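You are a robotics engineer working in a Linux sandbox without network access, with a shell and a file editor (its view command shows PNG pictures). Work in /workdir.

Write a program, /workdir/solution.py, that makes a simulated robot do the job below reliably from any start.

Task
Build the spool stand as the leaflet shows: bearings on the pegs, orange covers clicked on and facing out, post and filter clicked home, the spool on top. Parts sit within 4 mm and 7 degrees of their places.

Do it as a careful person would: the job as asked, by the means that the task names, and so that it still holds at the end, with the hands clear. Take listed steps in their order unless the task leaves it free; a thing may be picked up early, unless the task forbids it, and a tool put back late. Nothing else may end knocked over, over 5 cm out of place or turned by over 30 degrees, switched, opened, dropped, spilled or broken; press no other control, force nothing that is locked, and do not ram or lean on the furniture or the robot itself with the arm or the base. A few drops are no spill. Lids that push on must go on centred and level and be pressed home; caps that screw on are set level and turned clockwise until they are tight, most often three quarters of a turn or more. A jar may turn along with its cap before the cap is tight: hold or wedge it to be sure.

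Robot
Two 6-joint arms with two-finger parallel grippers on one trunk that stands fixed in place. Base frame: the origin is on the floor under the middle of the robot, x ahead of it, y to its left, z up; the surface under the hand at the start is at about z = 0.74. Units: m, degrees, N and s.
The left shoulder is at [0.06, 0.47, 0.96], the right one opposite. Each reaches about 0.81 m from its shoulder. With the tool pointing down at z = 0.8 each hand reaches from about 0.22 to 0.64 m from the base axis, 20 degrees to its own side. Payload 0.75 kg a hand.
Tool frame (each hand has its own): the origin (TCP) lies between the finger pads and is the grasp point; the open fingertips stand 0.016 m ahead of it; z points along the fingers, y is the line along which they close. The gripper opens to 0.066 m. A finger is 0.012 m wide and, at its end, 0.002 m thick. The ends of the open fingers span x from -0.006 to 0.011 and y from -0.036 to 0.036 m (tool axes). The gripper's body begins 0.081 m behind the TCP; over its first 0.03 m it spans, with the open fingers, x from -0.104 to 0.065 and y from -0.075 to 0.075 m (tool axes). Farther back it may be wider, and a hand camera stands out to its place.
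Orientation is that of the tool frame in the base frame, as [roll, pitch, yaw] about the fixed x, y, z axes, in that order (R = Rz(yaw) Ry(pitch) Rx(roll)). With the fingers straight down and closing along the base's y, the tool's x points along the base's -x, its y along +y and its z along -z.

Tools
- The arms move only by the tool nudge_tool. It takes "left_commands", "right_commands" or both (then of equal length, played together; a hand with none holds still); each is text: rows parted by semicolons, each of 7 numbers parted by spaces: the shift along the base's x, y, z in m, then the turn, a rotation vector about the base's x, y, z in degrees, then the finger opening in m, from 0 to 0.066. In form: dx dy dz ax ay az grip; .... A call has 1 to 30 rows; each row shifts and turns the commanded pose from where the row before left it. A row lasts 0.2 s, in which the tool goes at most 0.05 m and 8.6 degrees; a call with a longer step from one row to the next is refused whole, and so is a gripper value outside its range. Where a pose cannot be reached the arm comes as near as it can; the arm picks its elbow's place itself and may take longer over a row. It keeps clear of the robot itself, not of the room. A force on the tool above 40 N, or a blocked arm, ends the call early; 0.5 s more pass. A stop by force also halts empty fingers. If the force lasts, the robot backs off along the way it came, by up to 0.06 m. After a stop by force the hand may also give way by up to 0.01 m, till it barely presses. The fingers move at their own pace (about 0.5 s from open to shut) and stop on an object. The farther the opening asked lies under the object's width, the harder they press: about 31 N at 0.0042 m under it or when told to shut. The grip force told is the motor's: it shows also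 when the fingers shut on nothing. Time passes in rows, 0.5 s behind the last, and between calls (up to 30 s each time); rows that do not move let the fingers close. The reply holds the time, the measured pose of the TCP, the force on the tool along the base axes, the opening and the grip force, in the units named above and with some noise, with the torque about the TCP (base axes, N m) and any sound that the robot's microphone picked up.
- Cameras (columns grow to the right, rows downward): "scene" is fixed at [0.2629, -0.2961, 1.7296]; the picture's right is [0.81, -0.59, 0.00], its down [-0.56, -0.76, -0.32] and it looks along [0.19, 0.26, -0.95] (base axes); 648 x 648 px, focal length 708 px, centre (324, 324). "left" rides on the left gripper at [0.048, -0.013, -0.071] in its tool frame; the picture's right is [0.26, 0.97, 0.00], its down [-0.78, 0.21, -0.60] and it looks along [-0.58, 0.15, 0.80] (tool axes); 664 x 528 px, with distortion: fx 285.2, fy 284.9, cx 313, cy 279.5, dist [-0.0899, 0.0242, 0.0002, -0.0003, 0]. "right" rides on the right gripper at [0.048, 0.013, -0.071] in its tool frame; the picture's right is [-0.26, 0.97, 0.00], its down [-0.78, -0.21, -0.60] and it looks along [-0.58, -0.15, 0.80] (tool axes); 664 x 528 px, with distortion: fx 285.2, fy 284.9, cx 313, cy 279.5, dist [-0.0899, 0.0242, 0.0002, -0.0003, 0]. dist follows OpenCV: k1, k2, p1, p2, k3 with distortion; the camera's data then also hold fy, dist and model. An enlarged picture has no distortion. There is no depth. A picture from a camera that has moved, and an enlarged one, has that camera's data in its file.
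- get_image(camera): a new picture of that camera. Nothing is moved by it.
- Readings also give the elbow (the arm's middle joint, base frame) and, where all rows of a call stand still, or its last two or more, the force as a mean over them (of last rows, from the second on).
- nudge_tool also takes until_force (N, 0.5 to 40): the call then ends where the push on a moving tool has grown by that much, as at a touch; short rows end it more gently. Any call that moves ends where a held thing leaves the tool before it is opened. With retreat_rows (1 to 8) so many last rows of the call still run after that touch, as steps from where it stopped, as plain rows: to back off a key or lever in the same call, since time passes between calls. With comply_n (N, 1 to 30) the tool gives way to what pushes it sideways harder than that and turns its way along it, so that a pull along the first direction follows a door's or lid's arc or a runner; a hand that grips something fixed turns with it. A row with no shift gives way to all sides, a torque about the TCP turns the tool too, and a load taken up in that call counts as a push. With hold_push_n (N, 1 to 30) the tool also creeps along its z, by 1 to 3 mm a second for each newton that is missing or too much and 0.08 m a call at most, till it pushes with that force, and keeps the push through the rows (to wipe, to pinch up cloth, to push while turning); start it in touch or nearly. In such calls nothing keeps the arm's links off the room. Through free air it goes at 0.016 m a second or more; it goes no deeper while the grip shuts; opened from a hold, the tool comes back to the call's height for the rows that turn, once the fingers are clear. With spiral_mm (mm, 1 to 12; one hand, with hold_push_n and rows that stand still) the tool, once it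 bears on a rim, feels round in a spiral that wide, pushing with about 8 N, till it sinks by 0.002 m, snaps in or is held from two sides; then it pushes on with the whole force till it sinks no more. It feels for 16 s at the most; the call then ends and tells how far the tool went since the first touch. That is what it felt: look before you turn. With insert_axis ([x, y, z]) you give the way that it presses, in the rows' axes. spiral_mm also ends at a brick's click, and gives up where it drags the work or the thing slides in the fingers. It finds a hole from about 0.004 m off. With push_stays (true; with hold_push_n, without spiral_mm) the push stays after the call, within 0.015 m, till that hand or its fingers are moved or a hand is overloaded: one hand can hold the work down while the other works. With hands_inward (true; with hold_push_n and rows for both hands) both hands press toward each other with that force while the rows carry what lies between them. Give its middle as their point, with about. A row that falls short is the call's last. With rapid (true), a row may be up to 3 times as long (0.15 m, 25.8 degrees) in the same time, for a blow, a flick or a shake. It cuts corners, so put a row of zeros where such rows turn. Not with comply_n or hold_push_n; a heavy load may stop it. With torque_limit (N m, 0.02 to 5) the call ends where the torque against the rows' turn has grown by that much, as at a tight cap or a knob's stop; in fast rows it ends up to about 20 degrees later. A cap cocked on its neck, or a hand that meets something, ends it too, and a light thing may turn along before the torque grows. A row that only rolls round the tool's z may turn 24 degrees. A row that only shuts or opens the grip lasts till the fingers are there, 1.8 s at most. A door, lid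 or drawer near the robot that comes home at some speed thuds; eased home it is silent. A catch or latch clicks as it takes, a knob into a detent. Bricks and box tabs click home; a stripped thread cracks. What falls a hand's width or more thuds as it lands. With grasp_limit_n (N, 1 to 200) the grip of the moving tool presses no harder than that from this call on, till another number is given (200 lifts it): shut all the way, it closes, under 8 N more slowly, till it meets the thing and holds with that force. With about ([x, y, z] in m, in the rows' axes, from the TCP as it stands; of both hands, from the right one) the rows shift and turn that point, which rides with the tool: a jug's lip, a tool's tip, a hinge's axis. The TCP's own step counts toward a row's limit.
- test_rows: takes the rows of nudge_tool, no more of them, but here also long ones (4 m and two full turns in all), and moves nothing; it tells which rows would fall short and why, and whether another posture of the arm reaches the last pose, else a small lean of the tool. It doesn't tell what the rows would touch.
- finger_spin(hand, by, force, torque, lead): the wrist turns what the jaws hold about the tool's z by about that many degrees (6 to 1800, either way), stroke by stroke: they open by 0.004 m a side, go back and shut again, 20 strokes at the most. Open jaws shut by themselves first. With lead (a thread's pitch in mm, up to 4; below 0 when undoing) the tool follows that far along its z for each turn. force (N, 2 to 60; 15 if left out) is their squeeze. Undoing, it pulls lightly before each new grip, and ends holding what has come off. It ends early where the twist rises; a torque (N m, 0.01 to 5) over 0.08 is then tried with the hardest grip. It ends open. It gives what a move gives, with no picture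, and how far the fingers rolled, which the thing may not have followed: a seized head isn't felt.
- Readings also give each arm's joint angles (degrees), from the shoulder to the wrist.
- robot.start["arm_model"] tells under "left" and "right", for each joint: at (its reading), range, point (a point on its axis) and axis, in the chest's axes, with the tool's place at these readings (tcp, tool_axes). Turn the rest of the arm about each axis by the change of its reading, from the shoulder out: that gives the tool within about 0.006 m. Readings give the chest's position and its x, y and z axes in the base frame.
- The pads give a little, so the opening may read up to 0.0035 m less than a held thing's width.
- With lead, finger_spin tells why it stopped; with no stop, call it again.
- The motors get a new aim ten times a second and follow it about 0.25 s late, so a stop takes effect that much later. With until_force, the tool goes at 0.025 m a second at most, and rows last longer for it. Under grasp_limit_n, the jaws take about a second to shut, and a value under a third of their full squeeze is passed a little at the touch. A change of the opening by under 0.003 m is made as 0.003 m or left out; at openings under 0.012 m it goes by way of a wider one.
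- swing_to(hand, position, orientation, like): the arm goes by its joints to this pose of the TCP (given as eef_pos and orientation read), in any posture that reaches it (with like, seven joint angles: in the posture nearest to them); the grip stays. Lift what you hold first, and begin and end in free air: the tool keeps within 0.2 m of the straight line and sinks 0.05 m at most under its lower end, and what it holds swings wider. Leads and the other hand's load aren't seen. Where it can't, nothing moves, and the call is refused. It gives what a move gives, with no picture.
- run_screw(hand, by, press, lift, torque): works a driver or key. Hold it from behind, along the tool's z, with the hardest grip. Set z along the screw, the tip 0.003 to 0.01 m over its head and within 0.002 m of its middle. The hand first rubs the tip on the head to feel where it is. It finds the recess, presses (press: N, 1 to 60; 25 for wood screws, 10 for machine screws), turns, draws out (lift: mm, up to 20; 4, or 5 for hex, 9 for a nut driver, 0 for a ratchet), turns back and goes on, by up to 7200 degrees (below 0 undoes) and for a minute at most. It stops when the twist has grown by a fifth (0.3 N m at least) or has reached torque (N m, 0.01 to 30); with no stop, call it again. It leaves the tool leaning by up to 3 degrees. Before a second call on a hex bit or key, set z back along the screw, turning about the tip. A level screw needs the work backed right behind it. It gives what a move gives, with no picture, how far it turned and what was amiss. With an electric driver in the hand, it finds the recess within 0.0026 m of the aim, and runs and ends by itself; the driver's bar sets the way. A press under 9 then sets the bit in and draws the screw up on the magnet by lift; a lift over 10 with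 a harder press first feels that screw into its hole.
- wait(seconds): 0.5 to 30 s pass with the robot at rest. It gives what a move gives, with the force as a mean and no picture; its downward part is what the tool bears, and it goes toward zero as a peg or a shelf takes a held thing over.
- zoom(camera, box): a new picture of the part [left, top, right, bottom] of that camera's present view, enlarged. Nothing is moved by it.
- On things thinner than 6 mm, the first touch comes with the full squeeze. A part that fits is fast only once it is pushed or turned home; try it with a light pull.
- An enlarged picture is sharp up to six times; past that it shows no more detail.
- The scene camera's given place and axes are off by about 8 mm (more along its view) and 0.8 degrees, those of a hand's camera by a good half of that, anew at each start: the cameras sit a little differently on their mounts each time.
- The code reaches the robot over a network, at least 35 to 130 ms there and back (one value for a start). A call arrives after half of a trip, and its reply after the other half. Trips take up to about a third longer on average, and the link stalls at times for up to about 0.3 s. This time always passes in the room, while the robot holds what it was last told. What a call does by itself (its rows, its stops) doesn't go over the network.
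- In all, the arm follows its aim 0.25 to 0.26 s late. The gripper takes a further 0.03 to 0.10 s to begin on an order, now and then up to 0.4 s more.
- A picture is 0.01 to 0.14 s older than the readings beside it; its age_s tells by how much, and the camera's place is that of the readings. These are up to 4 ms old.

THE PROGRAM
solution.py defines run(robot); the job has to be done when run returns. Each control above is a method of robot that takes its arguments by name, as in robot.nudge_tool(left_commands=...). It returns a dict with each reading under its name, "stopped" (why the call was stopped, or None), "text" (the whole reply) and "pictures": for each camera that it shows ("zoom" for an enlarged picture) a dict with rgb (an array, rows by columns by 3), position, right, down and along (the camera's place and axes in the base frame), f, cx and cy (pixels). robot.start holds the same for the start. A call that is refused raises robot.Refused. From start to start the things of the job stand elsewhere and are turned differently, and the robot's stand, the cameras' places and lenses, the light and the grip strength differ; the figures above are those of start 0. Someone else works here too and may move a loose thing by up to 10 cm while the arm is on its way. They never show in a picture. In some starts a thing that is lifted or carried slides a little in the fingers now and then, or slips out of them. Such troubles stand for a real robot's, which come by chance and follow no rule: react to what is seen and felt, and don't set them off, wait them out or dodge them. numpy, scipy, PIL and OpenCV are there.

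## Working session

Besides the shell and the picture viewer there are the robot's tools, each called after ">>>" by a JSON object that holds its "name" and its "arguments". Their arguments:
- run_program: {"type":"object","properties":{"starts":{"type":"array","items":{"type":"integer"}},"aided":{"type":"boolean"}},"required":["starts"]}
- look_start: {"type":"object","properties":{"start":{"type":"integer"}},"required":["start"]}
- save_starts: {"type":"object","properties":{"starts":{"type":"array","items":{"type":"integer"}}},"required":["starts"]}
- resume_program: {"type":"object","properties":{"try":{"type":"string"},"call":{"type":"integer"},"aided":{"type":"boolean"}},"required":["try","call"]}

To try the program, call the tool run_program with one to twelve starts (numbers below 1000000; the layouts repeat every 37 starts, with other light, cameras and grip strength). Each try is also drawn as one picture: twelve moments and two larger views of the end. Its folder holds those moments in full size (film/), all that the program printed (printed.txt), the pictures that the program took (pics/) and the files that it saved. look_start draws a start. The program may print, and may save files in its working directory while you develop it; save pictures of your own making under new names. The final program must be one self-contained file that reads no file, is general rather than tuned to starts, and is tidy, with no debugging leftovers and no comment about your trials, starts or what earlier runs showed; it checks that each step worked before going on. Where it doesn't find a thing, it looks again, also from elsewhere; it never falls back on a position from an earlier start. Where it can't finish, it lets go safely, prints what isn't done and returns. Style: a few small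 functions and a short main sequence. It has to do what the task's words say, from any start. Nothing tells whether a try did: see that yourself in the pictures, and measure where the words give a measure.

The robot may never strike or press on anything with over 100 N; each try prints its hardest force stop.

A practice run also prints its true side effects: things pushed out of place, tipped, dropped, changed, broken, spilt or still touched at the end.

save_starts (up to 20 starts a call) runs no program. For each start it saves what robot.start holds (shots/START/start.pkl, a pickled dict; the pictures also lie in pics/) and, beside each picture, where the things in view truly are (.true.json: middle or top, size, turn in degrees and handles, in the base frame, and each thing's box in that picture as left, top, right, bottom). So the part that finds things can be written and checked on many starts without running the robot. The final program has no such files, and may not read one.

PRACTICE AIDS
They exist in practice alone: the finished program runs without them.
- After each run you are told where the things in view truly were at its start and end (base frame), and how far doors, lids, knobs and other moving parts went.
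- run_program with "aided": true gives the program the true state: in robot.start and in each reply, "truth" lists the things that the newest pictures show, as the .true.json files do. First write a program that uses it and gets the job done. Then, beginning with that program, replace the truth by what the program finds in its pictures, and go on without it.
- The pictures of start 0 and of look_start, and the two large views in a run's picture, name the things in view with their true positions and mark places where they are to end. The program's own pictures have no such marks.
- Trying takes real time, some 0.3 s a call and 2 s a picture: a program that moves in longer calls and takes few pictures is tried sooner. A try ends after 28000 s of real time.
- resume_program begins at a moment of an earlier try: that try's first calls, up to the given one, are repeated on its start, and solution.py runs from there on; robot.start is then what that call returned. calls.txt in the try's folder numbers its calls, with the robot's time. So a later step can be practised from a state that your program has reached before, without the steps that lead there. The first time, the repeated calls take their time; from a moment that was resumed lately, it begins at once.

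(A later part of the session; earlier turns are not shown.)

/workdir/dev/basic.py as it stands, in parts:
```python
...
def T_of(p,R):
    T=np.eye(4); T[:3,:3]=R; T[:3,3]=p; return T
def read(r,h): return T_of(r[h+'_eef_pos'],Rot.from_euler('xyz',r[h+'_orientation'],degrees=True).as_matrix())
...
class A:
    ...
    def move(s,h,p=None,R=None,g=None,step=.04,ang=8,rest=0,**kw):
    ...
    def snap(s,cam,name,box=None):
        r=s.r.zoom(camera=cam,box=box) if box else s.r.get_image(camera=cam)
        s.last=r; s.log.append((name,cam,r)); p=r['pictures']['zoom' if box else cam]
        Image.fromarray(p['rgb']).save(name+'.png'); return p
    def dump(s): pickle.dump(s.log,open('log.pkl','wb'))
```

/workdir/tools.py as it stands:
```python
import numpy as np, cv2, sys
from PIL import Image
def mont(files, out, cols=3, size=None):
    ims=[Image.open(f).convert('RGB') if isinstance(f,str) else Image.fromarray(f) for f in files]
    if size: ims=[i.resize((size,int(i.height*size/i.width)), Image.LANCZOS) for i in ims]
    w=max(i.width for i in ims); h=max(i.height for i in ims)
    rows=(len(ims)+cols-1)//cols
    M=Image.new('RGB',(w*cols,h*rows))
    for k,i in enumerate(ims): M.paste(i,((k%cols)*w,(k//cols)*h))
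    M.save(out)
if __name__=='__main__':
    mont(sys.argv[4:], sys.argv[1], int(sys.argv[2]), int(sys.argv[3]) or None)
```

View /workdir/v/a.png

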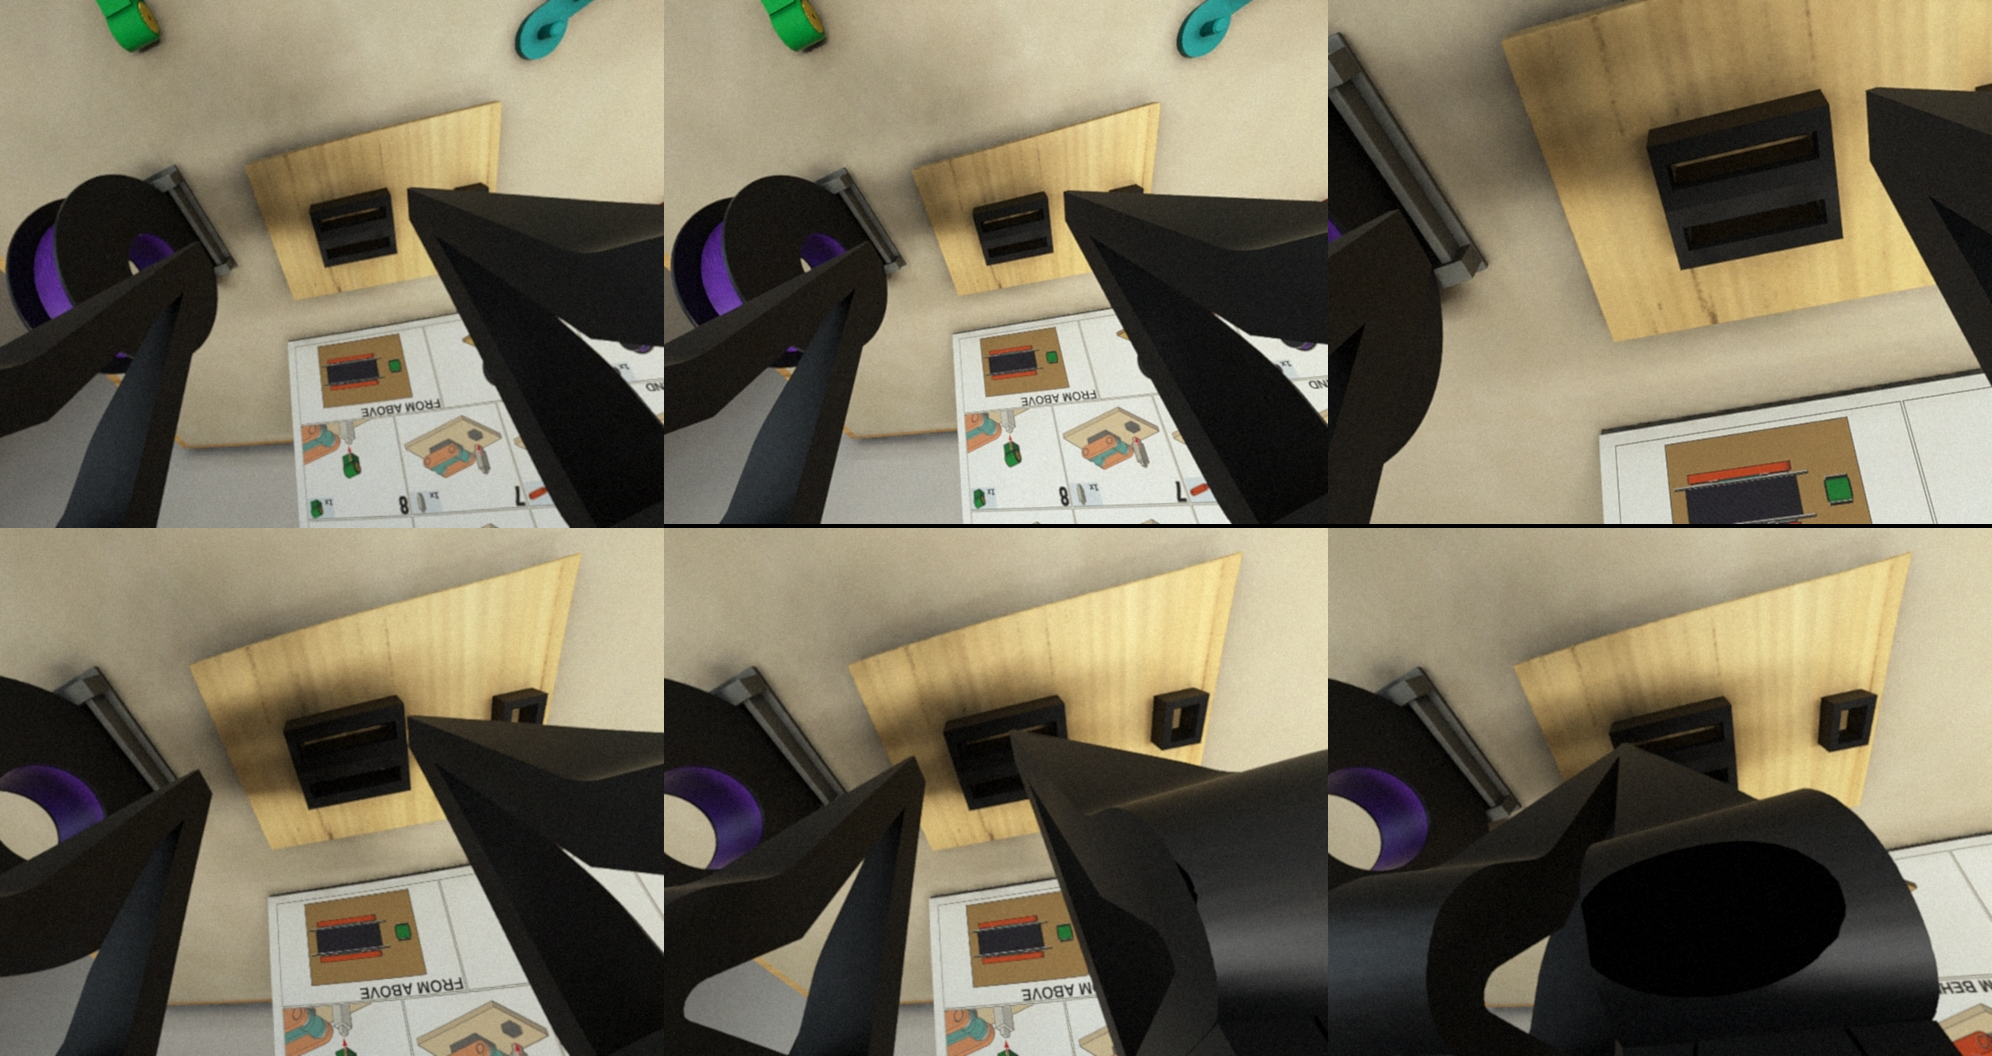

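```bash
cd /workdir; cat dev/basic.py > solution.py; cat >> solution.py <<'EOF'
def proj(p,X):
    d=np.array(X)-p['position']; z=d@p['along']
    return np.array([p['cx']+p['f']*(d@p['right'])/z,p['cy']+p['f']*(d@p['down'])/z]),z
def zoomat(a,name,X,size):
    p=a.r.start['pictures']['scene']; u,z=proj(p,X); h=max(54,size/2*p['f']/z)
    u=np.clip(u,h,648-h)
    return a.snap('scene',name,[int(u[0]-h),int(u[1]-h),int(u[0]+h),int(u[1]+h)])
def run(robot):
    a=A(robot); a.show=lambda h:None
    a.move('left',[.25,.52,1.1]); a.move('right',[.28,-.62,1.15])
    r=robot.get_image(camera='scene')
    n={}
    for t in r['truth']:
        k=t['name'].split()[-1]; n[k]=n.get(k,0)+1
        if k in('base','frame','cover','post','filter','spool','rack'): zoomat(a,k+str(n[k]),t['centre'],max(t['size'])*1.15)
    p=robot.start['pictures']['scene']
    if abs(p['position'][2]-1.7296)<1e-3:
        a.move('right',[.35,-.3,1.1])
        al=np.array([.38,-.12,1.05])-p['position']; al/=np.linalg.norm(al)
        z=np.array([.3,1,0]); z=z-al*(z@al); z/=np.linalg.norm(z)
        for k,(x,g) in enumerate([(al,.066),(al,.02),(np.cross(z,al),.02),(-al,.02)]):
            R=np.c_[x,np.cross(z,x),z]
            a.move('right',[.38,-.07,1.05],R,g=g,rest=3)
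            zoomat(a,'grip%d'%k,np.array([.38,-.07,1.05])-z*.04,.14)
            zoomat(a,'hand%d'%k,np.array([.38,-.07,1.05])-z*.12,.33)
    a.dump()
EOF
```

```text
(no output)
```

>>> {"name": "run_program", "arguments": {"starts": [0,11,18], "aided": true}}

```text
start 0: the program ran to its end; ended at 26 s after 24 calls; force stops 0; side effects: none; picture: runs/004_start0/film.png
truly, at the start (base frame, m): stand base middle [0.531, -0.173, 0.756], turned -180.0 degrees; roller frame middle [0.403, -0.016, 0.75], turned -68.0 degrees; ball bearing middle [0.494, 0.248, 0.755], turned -96.0 degrees; ball bearing middle [0.489, 0.196, 0.755], turned -96.0 degrees; roller frame middle [0.367, 0.158, 0.75], turned -85.0 degrees; ball bearing middle [0.484, 0.144, 0.755], turned -96.0 degrees; ball bearing middle [0.478, 0.092, 0.755], turned -96.0 degrees; small spool middle [0.506, -0.36, 0.817], turned 8.0 degrees; frame cover middle [0.36, 0.328, 0.744], turned -129.0 degrees; frame cover middle [0.581, 0.099, 0.744], turned -58.0 degrees; guide post middle [0.277, -0.291, 0.78], turned -121.0 degrees; dust filter middle [0.352, -0.311, 0.751], turned 4.0 degrees; bearing rack middle [0.486, 0.17, 0.748], turned -96.0 degrees; post holder middle [0.277, -0.291, 0.749], turned -121.0 degrees; spool chock middle [0.506, -0.36, 0.75], turned -82.0 degrees
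truly, at the end (base frame, m): stand base middle [0.531, -0.173, 0.756], turned -180.0 degrees; roller frame middle [0.403, -0.016, 0.75], turned -68.0 degrees; ball bearing middle [0.494, 0.248, 0.755], turned -96.0 degrees; ball bearing middle [0.489, 0.196, 0.755], turned -96.0 degrees; roller frame middle [0.367, 0.158, 0.75], turned -85.0 degrees; ball bearing middle [0.484, 0.144, 0.755], turned -96.0 degrees; ball bearing middle [0.478, 0.092, 0.755], turned -96.0 degrees; small spool middle [0.506, -0.36, 0.817], turned 8.0 degrees; frame cover middle [0.36, 0.328, 0.744], turned -129.0 degrees; frame cover middle [0.581, 0.099, 0.744], turned -58.0 degrees; red tape gun middle [0.414, 0.549, 0.769], turned 10.0 degrees; post holder middle [0.277, -0.291, 0.749], turned -121.0 degrees; bearing rack middle [0.486, 0.17, 0.748], turned -96.0 degrees; brown carton right bottom flap middle [0.287, 0.755, 0.744], turned to -0.0 degrees (shut 90.0, open 0.0); leaflet middle [0.763, -0.087, 0.873], turned -89.0 degrees; spool chock middle [0.506, -0.36, 0.75], turned -82.0 degrees
truly, parts that move: brown carton right bottom flap turns from 90 (shut) to 0 (open) degrees: -0 at the start, -0 to -0 on the way, -0 at the end; brown carton back bottom flap turns from 90 (shut) to 0 (open) degrees: 0 at the start, 0 to 0 on the way, 0 at the end; brown carton right wall turns from 90 (shut) to 0 (open) degrees: 2 at the start, 2 to 2 on the way, 2 at the end

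start 11: the program ran to its end; ended at 9 s after 11 calls; force stops 0; side effects: none; picture: runs/004_start11/film.png
truly, at the start (base frame, m): stand base middle [0.383, -0.115, 0.756], turned 89.0 degrees; roller frame middle [0.536, 0.338, 0.75], turned 112.0 degrees; ball bearing middle [0.49, 0.225, 0.755], turned -90.0 degrees; ball bearing middle [0.49, 0.173, 0.755], turned -90.0 degrees; roller frame middle [0.552, 0.086, 0.75], turned 94.0 degrees; ball bearing middle [0.49, 0.121, 0.755], turned -90.0 degrees; ball bearing middle [0.49, 0.069, 0.755], turned -90.0 degrees; small spool middle [0.47, -0.326, 0.817], turned -1.0 degrees; frame cover middle [0.392, 0.089, 0.744], turned 51.0 degrees; frame cover middle [0.302, 0.197, 0.744], turned 150.0 degrees; guide post middle [0.301, -0.276, 0.78], turned -96.0 degrees; dust filter middle [0.399, -0.254, 0.751], turned -16.0 degrees; post holder middle [0.301, -0.276, 0.749], turned -96.0 degrees; bearing rack middle [0.49, 0.147, 0.748], turned -90.0 degrees; spool chock middle [0.47, -0.326, 0.75], turned -91.0 degrees
truly, at the end (base frame, m): stand base middle [0.383, -0.115, 0.756], turned 89.0 degrees; roller frame middle [0.536, 0.338, 0.75], turned 112.0 degrees; ball bearing middle [0.49, 0.225, 0.755], turned -90.0 degrees; ball bearing middle [0.49, 0.173, 0.755], turned -90.0 degrees; roller frame middle [0.552, 0.086, 0.75], turned 94.0 degrees; ball bearing middle [0.49, 0.121, 0.755], turned -90.0 degrees; ball bearing middle [0.49, 0.069, 0.755], turned -90.0 degrees; small spool middle [0.47, -0.326, 0.817], turned -1.0 degrees; frame cover middle [0.392, 0.089, 0.744], turned 51.0 degrees; frame cover middle [0.302, 0.197, 0.744], turned 150.0 degrees; guide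 post middle [0.301, -0.276, 0.78], turned -96.0 degrees; dust filter middle [0.399, -0.254, 0.751], turned -16.0 degrees; red tape gun middle [0.414, 0.549, 0.769], turned 10.0 degrees; brown carton right bottom flap middle [0.287, 0.755, 0.744], turned to -0.0 degrees (shut 90.0, open 0.0); brown carton back bottom flap middle [0.283, 0.785, 0.751], turned to 0.0 degrees (shut 90.0, open 0.0); brown carton right wall middle [0.37, 0.755, 0.744], turned to 2.0 degrees (shut 90.0, open 0.0)
truly, parts that move: brown carton right bottom flap turns from 90 (shut) to 0 (open) degrees: -0 at the start, -0 to -0 on the way, -0 at the end; brown carton back bottom flap turns from 90 (shut) to 0 (open) degrees: 0 at the start, 0 to 0 on the way, 0 at the end; brown carton right wall turns from 90 (shut) to 0 (open) degrees: 2 at the start, 2 to 2 on the way, 2 at the end

start 18: the program ran to its end; ended at 9 s after 11 calls; force stops 0; side effects: none; picture: runs/004_start18/film.png
truly, at the start (base frame, m): stand base middle [0.418, -0.229, 0.756], turned 90.0 degrees; roller frame middle [0.465, -0.039, 0.75], turned -96.0 degrees; ball bearing middle [0.541, 0.127, 0.755], turned -82.0 degrees; ball bearing middle [0.548, 0.075, 0.755], turned -82.0 degrees; roller frame middle [0.444, 0.17, 0.75], turned 102.0 degrees; ball bearing middle [0.556, 0.024, 0.755], turned -82.0 degrees; ball bearing middle [0.564, -0.028, 0.755], turned -82.0 degrees; small spool middle [0.599, -0.422, 0.817], turned -18.0 degrees; frame cover middle [0.338, -0.068, 0.744], turned 14.0 degrees; frame cover middle [0.335, 0.164, 0.744], turned 129.0 degrees; guide post middle [0.449, -0.435, 0.78], turned -58.0 degrees; dust filter middle [0.313, -0.43, 0.751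], turned -178.0 degrees; bearing rack middle [0.552, 0.05, 0.748], turned -82.0 degrees; post holder middle [0.449, -0.435, 0.749], turned -58.0 degrees; red tape gun middle [0.464, 0.449, 0.769], turned 10.0 degrees; spool chock middle [0.599, -0.422, 0.75], turned -108.0 degrees
truly, at the end (base frame, m): stand base middle [0.418, -0.229, 0.756], turned 90.0 degrees; roller frame middle [0.465, -0.039, 0.75], turned -96.0 degrees; ball bearing middle [0.541, 0.127, 0.755], turned -82.0 degrees; ball bearing middle [0.548, 0.075, 0.755], turned -82.0 degrees; roller frame middle [0.444, 0.17, 0.75], turned 102.0 degrees; ball bearing middle [0.556, 0.024, 0.755], turned -82.0 degrees; ball bearing middle [0.564, -0.028, 0.755], turned -82.0 degrees; small spool middle [0.599, -0.422, 0.817], turned -18.0 degrees; frame cover middle [0.338, -0.068, 0.744], turned 14.0 degrees; frame cover middle [0.335, 0.164, 0.744], turned 129.0 degrees; guide post middle [0.449, -0.435, 0.78], turned -58.0 degrees; dust filter middle [0.313, -0.43, 0.751], turned -178.0 degrees; red tape gun middle [0.464, 0.449, 0.769], turned 10.0 degrees; brown carton right wall middle [0.42, 0.655, 0.744], turned to 2.0 degrees (shut 90.0, open 0.0); brown carton back wall middle [0.42, 0.685, 0.751], turned to 178.0 degrees (shut 90.0, open 0.0)
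truly, parts that move: brown carton right wall turns from 90 (shut) to 0 (open) degrees: 2 at the start, 2 to 2 on the way, 2 at the end; brown carton back wall turns from 90 (shut) to 0 (open) degrees: 178 at the start, 178 to 178 on the way, 178 at the end
```

```bash
cd /workdir; ls runs; ls runs/*_start0 | tail -32 | xargs
```

```text
002_start0
003_start0
004_start0
004_start11
004_start18
g10.png g30.png g50.png log.pkl pics printed.txt solution.py runs/004_start0: base1.png calls.txt cover1.png cover2.png film film.png filter1.png frame1.png frame2.png grip0.png grip1.png grip2.png grip3.png hand0.png hand1.png hand2.png hand3.png log.pkl pics post1.png printed.txt solution.py spool1.png
```

```bash
cd /workdir; cat >> tools.py <<'EOF'
def rectify(p,O,ex,ey,xr,yr,s=4,grid=10,gamma=1):
    xs=np.arange(xr[0],xr[1],1/s); ys=np.arange(yr[1],yr[0],-1/s)
    X=np.array(O)+xs[None,:,None]*1e-3*np.array(ex)+ys[:,None,None]*1e-3*np.array(ey)
    d=X-p['position']; z=d@p['along']
    im=cv2.remap(p['rgb'],np.float32(p['cx']+p['f']*(d@p['right'])/z-.5),np.float32(p['cy']+p['f']*(d@p['down'])/z-.5),cv2.INTER_CUBIC)
    im=np.ascontiguousarray(((im/255.)**gamma*255).astype(np.uint8)); ov=im.copy()
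    for x in range(int(np.ceil(xr[0]/grid))*grid,int(xr[1]),grid):
        u=int((x-xr[0])*s); cv2.line(ov,(u,0),(u,im.shape[0]),(255,0,0) if x==0 else (0,0,255),1); cv2.putText(im,str(x),(u+1,10),0,.35,(255,255,0)); cv2.putText(ov,str(x),(u+1,10),0,.35,(255,255,0))
    for y in range(int(np.ceil(yr[0]/grid))*grid,int(yr[1]),grid):
        v=int((yr[1]-y)*s); cv2.line(ov,(0,v),(im.shape[1],v),(255,0,0) if y==0 else (0,0,255),1); cv2.putText(im,str(y),(0,v-1),0,.35,(255,255,0)); cv2.putText(ov,str(y),(0,v-1),0,.35,(255,255,0))
    return cv2.addWeighted(im,.7,ov,.3,0)
EOF
python3 - <<'EOF'
import re
s=open('tools.py').read()
a=s.index("if __name__"); b=s.index("def rectify")
open('tools.py','w').write(s[:a]+s[b:]+s[a:b])
EOF
cat > v/g.py <<'EOF'
import sys; sys.path[:0]=['.','dev']
from tools import *; from basic import *
L={n:r for n,c,r in pickle.load(open('runs/004_start0/log.pkl','rb'))}
ims=[]
for k,ax in ((0,1),(2,0),(3,1)):
    r=L['hand%d'%k]; T=read(r,'right'); ims.append(rectify(r['pictures']['zoom'],T[:3,3],T[:3,ax],-T[:3,2],(-130,130),(-30,270),s=2.5,grid=20,gamma=.6)[:700])
for k,ax in ((0,1),(2,0),(3,1)):
    r=L['grip%d'%k]; T=read(r,'right'); ims.append(rectify(r['pictures']['zoom'],T[:3,3],T[:3,ax],-T[:3,2],(-65,65),(-30,110),s=5,gamma=.6))
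mont(ims,'v/a.png',3)
EOF
python3 v/g.py
```

```text
Traceback (most recent call last):
  File "/workdir/v/g.py", line 6, in <module>
    r=L['hand%d'%k]; T=read(r,'right'); ims.append(rectify(r['pictures']['zoom'],T[:3,3],T[:3,ax],-T[:3,2],(-130,130),(-30,270),s=2.5,grid=20,gamma=.6)[:700])
                       ~~~~^^^^^^^^^^^
  File "/workdir/dev/basic.py", line 6, in read
    def read(r,h): return T_of(r[h+'_eef_pos'],Rot.from_euler('xyz',r[h+'_orientation'],degrees=True).as_matrix())
                               ~^^^^^^^^^^^^^^
KeyError: 'right_eef_pos'
```

View /workdir/v/a.png

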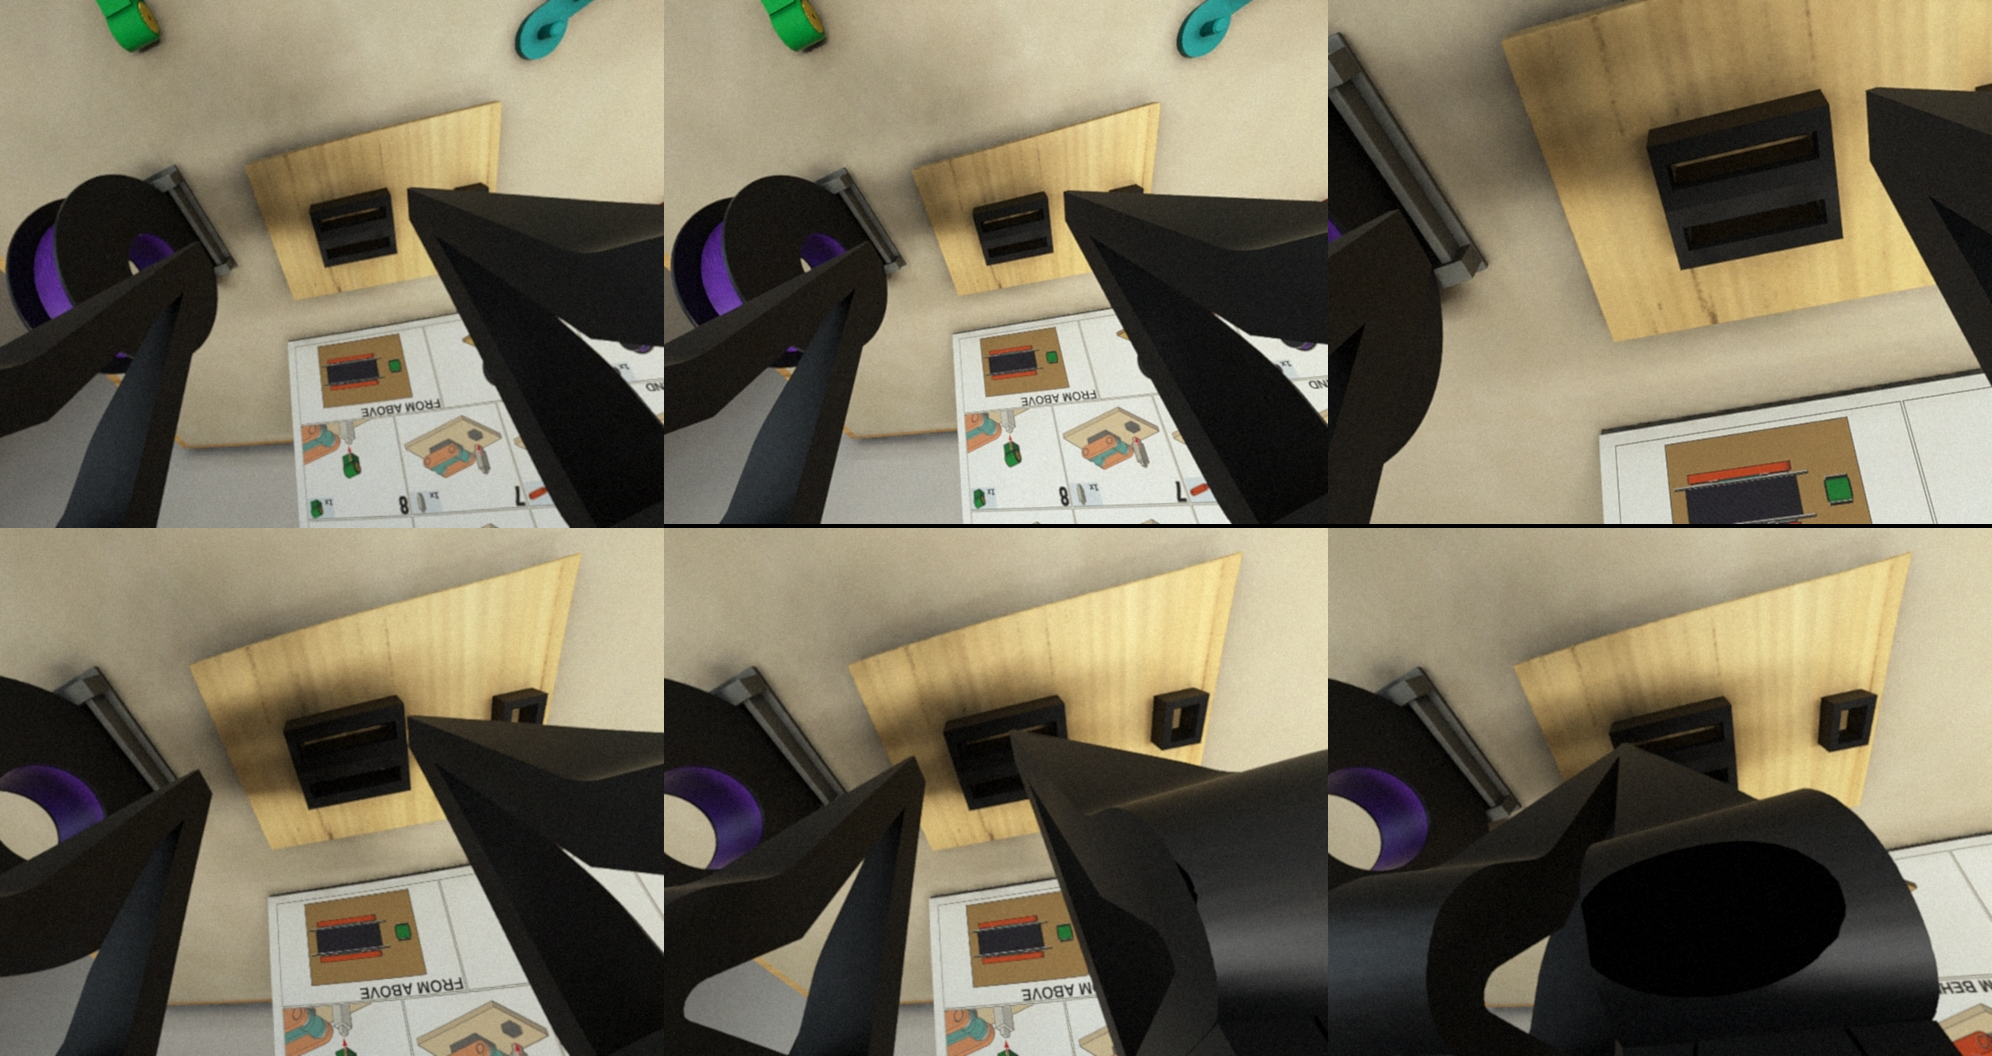

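```bash
cd /workdir; cat > v/g.py <<'EOF'
import sys; sys.path[:0]=['.','dev']
from tools import *; from basic import *
L={n:r for n,c,r in pickle.load(open('runs/004_start0/log.pkl','rb'))}
print(list(L['hand0']))
p=L['hand0']['pictures']['zoom']
al=np.array([.38,-.12,1.05])-p['position']; al/=np.linalg.norm(al)
z=np.array([.3,1,0]); z=z-al*(z@al); z/=np.linalg.norm(z)
Ts=[T_of([.38,-.07,1.05],np.c_[x,np.cross(z,x),z]) for x in (al,al,np.cross(z,al),-al)]
ims=[]
for k,ax in ((0,1),(2,0),(3,1)):
    r=L['hand%d'%k]; T=Ts[k]; ims.append(rectify(r['pictures']['zoom'],T[:3,3],T[:3,ax],-T[:3,2],(-130,130),(-30,270),s=2,grid=20,gamma=.6)[:700])
for k,ax in ((0,1),(2,0),(3,1)):
    r=L['grip%d'%k]; T=Ts[k]; ims.append(rectify(r['pictures']['zoom'],T[:3,3],T[:3,ax],-T[:3,2],(-65,65),(-30,110),s=4,gamma=.6))
mont(ims,'v/a.png',3)
EOF
python3 v/g.py
```

```text
['stopped', 'text', '2.01 times; it has an f, cx and cy of its own', 'truth', 'pictures']
```

View /workdir/v/a.png

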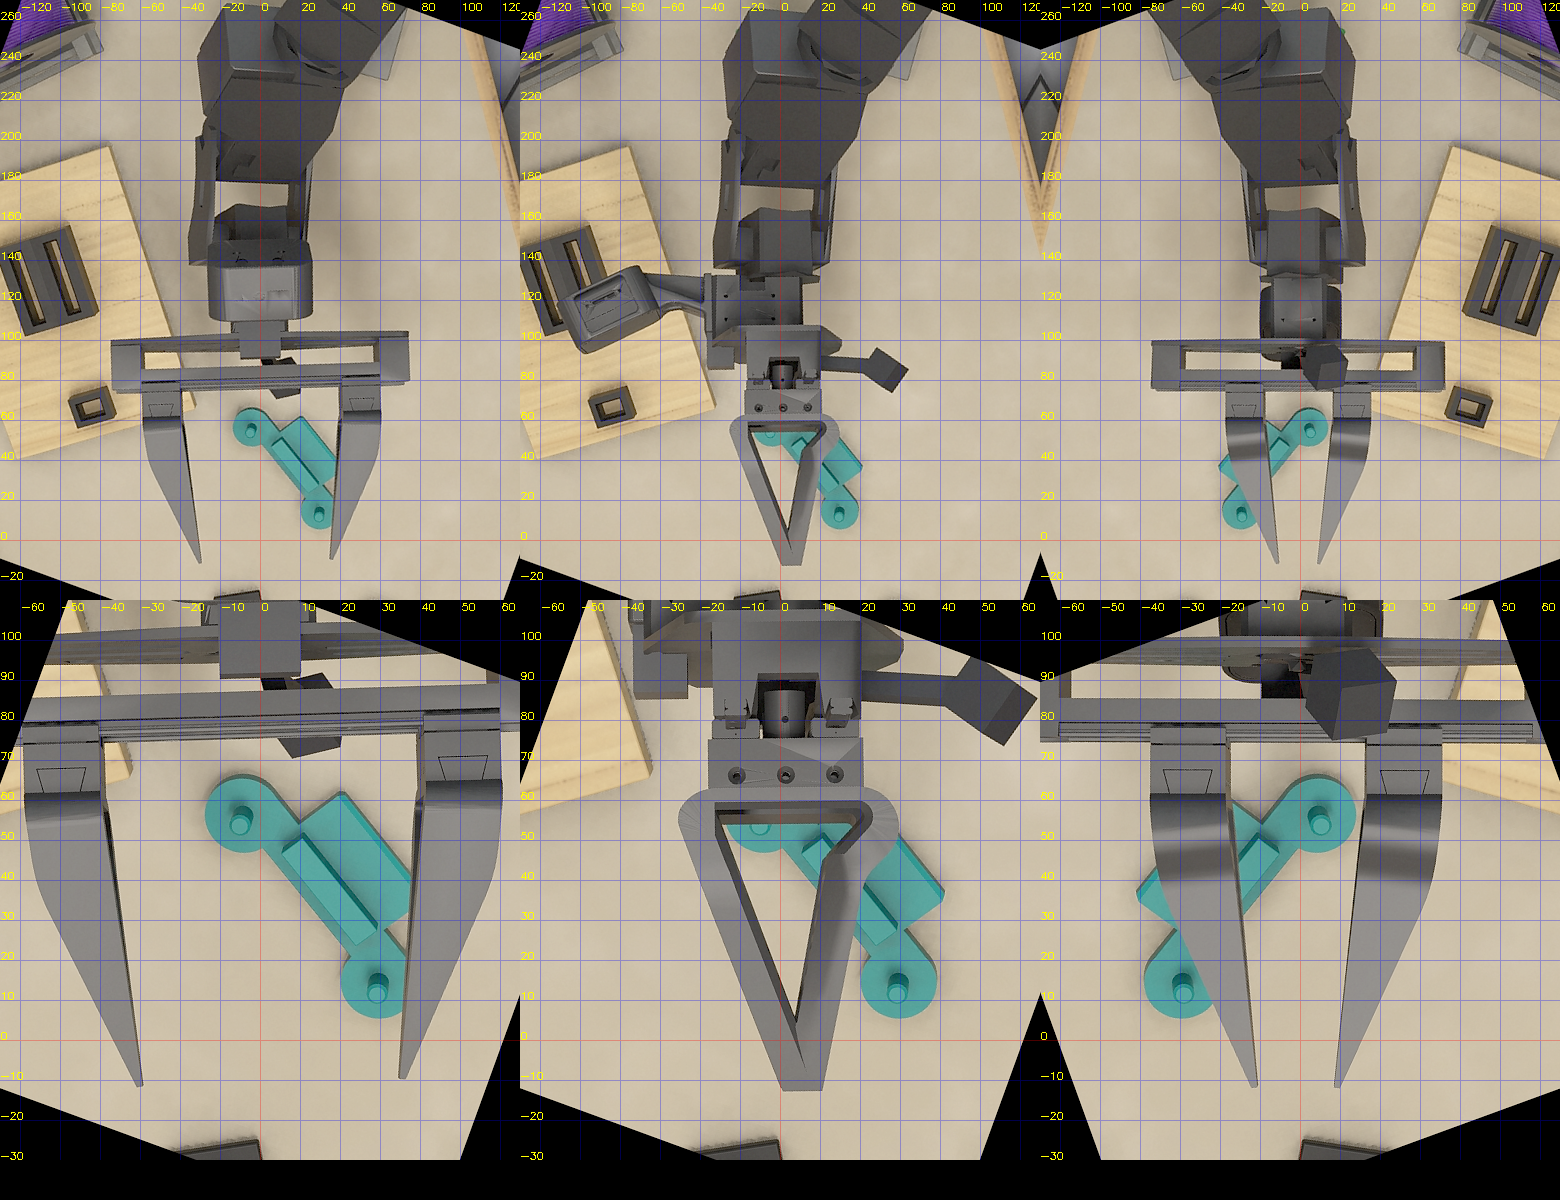

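```bash
cd /workdir; cat > v/g.py <<'EOF'
import sys; sys.path[:0]=['.','dev']
from tools import *; from basic import *
ims=[]
for s in (18,11):
    L={n:r for n,c,r in pickle.load(open(f'runs/004_start{s}/log.pkl','rb'))}
    print(list(L))
    ims+=[L[k]['pictures']['zoom']['rgb'] for k in ('base1','frame1','frame2','post1') if k in L]
mont([((i/255.)**.7*255).astype(np.uint8) for i in ims],'v/a.png',4,490)
EOF
python3 v/g.py
```

```text
['base1', 'frame1', 'frame2', 'spool1', 'cover1', 'cover2', 'post1', 'filter1']
['base1', 'frame1', 'frame2', 'spool1', 'cover1', 'cover2', 'post1', 'filter1']
```

View /workdir/v/a.png

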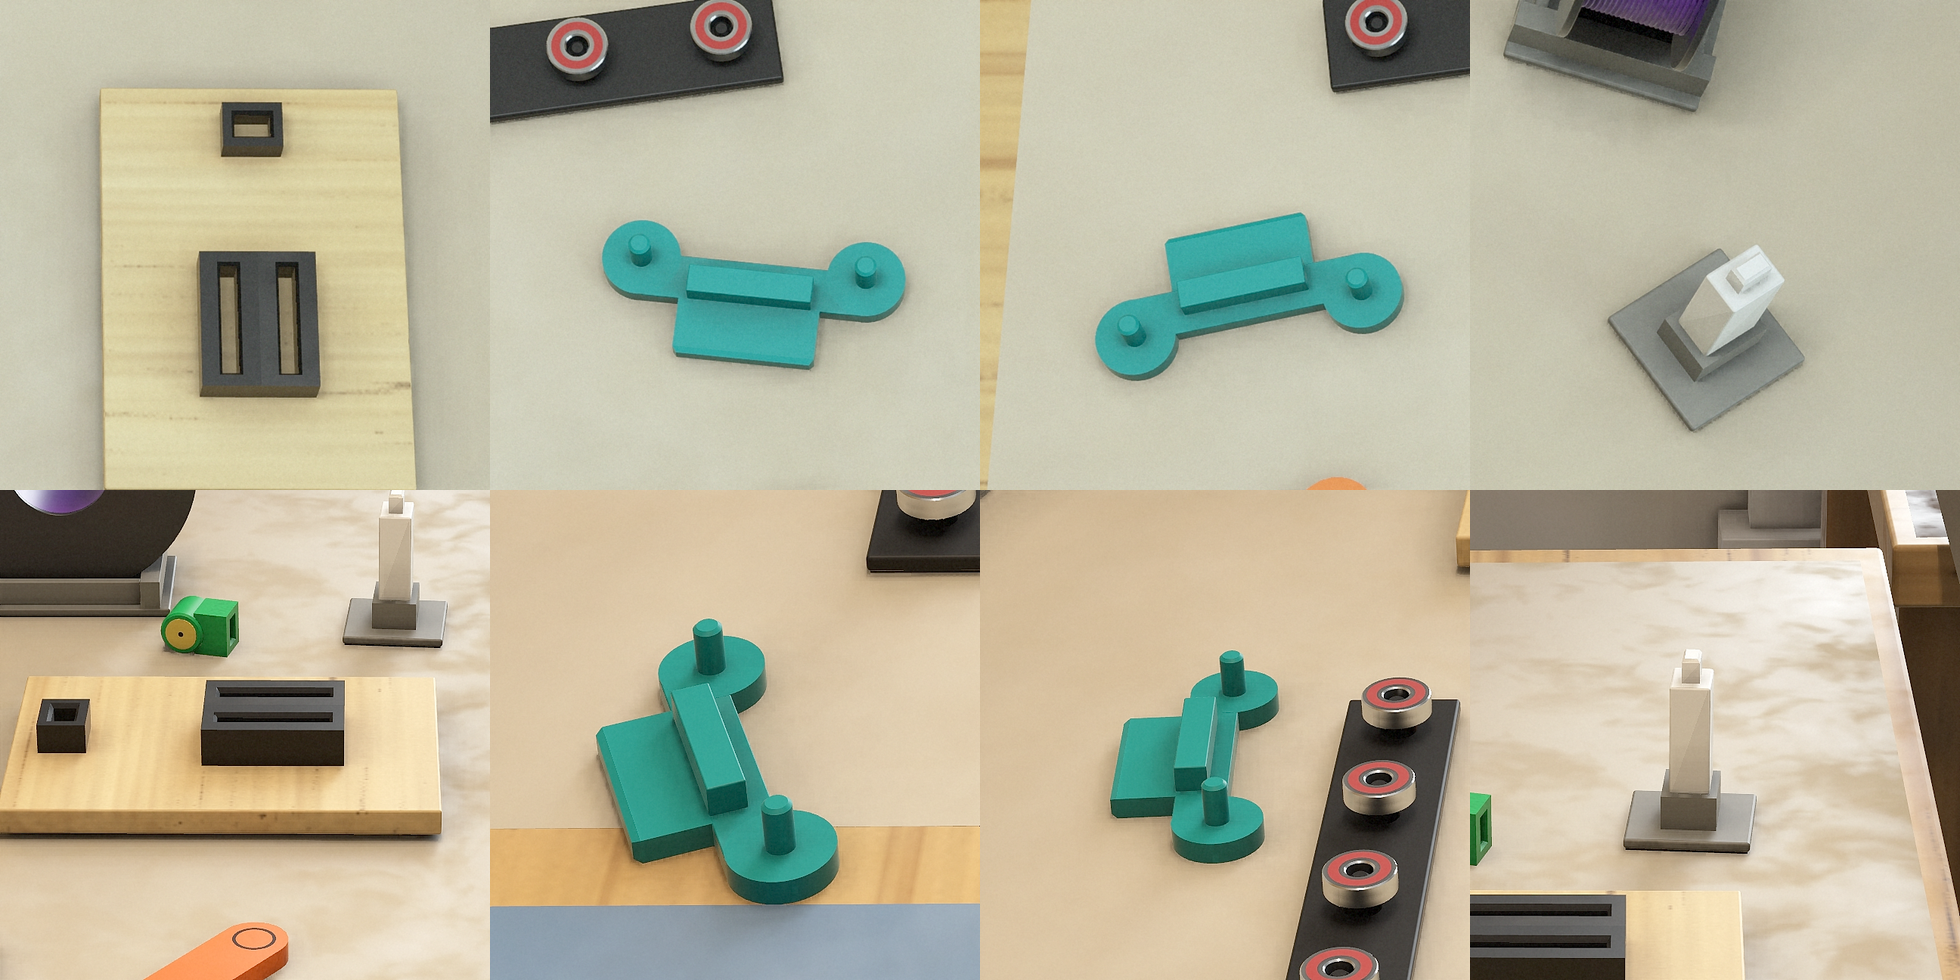

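```bash
cd /workdir; cat > v/g.py <<'EOF'
import sys; sys.path[:0]=['.','dev']
from tools import *; from basic import *
def get(s,k,name,i=0):
    L={n:r for n,c,r in pickle.load(open(f'runs/004_start{s}/log.pkl','rb'))}
    r=L[k]; p=r['pictures']['zoom']
    ts=[t for t in r['truth'] if name in t['name']]
    def off(t):
        d=np.array(t['centre'])-p['position']; z=d@p['along']
        return np.hypot(p['cx']+p['f']*(d@p['right'])/z-324,p['cy']+p['f']*(d@p['down'])/z-324)
    t=min(ts,key=off); return p,t
def top(s,k,name,z,xr,yr,sc,g):
    p,t=get(s,k,name); a=np.radians(t['yaw']); c=np.array(t['centre']); c[2]=.74+z*1e-3
    return rectify(p,c,[np.cos(a),np.sin(a),0],[-np.sin(a),np.cos(a),0],xr,yr,sc,g,.6)
ims=[top(0,'base1','base',33,(-85,85),(-115,115),4,10),top(0,'frame2','roller',7,(-70,70),(-45,45),7,5),top(0,'filter1','filter',20,(-35,35),(-35,35),9,5),top(0,'post1','guide',64,(-20,20),(-25,15),7,5)]
M=Image.new('RGB',(1700,1270)); 
for im,o in zip(ims,((0,0),(700,0),(700,635),(1340,635))): M.paste(Image.fromarray(im),o)
M.save('v/a.png')
EOF
python3 v/g.py
```

```text
(no output)
```

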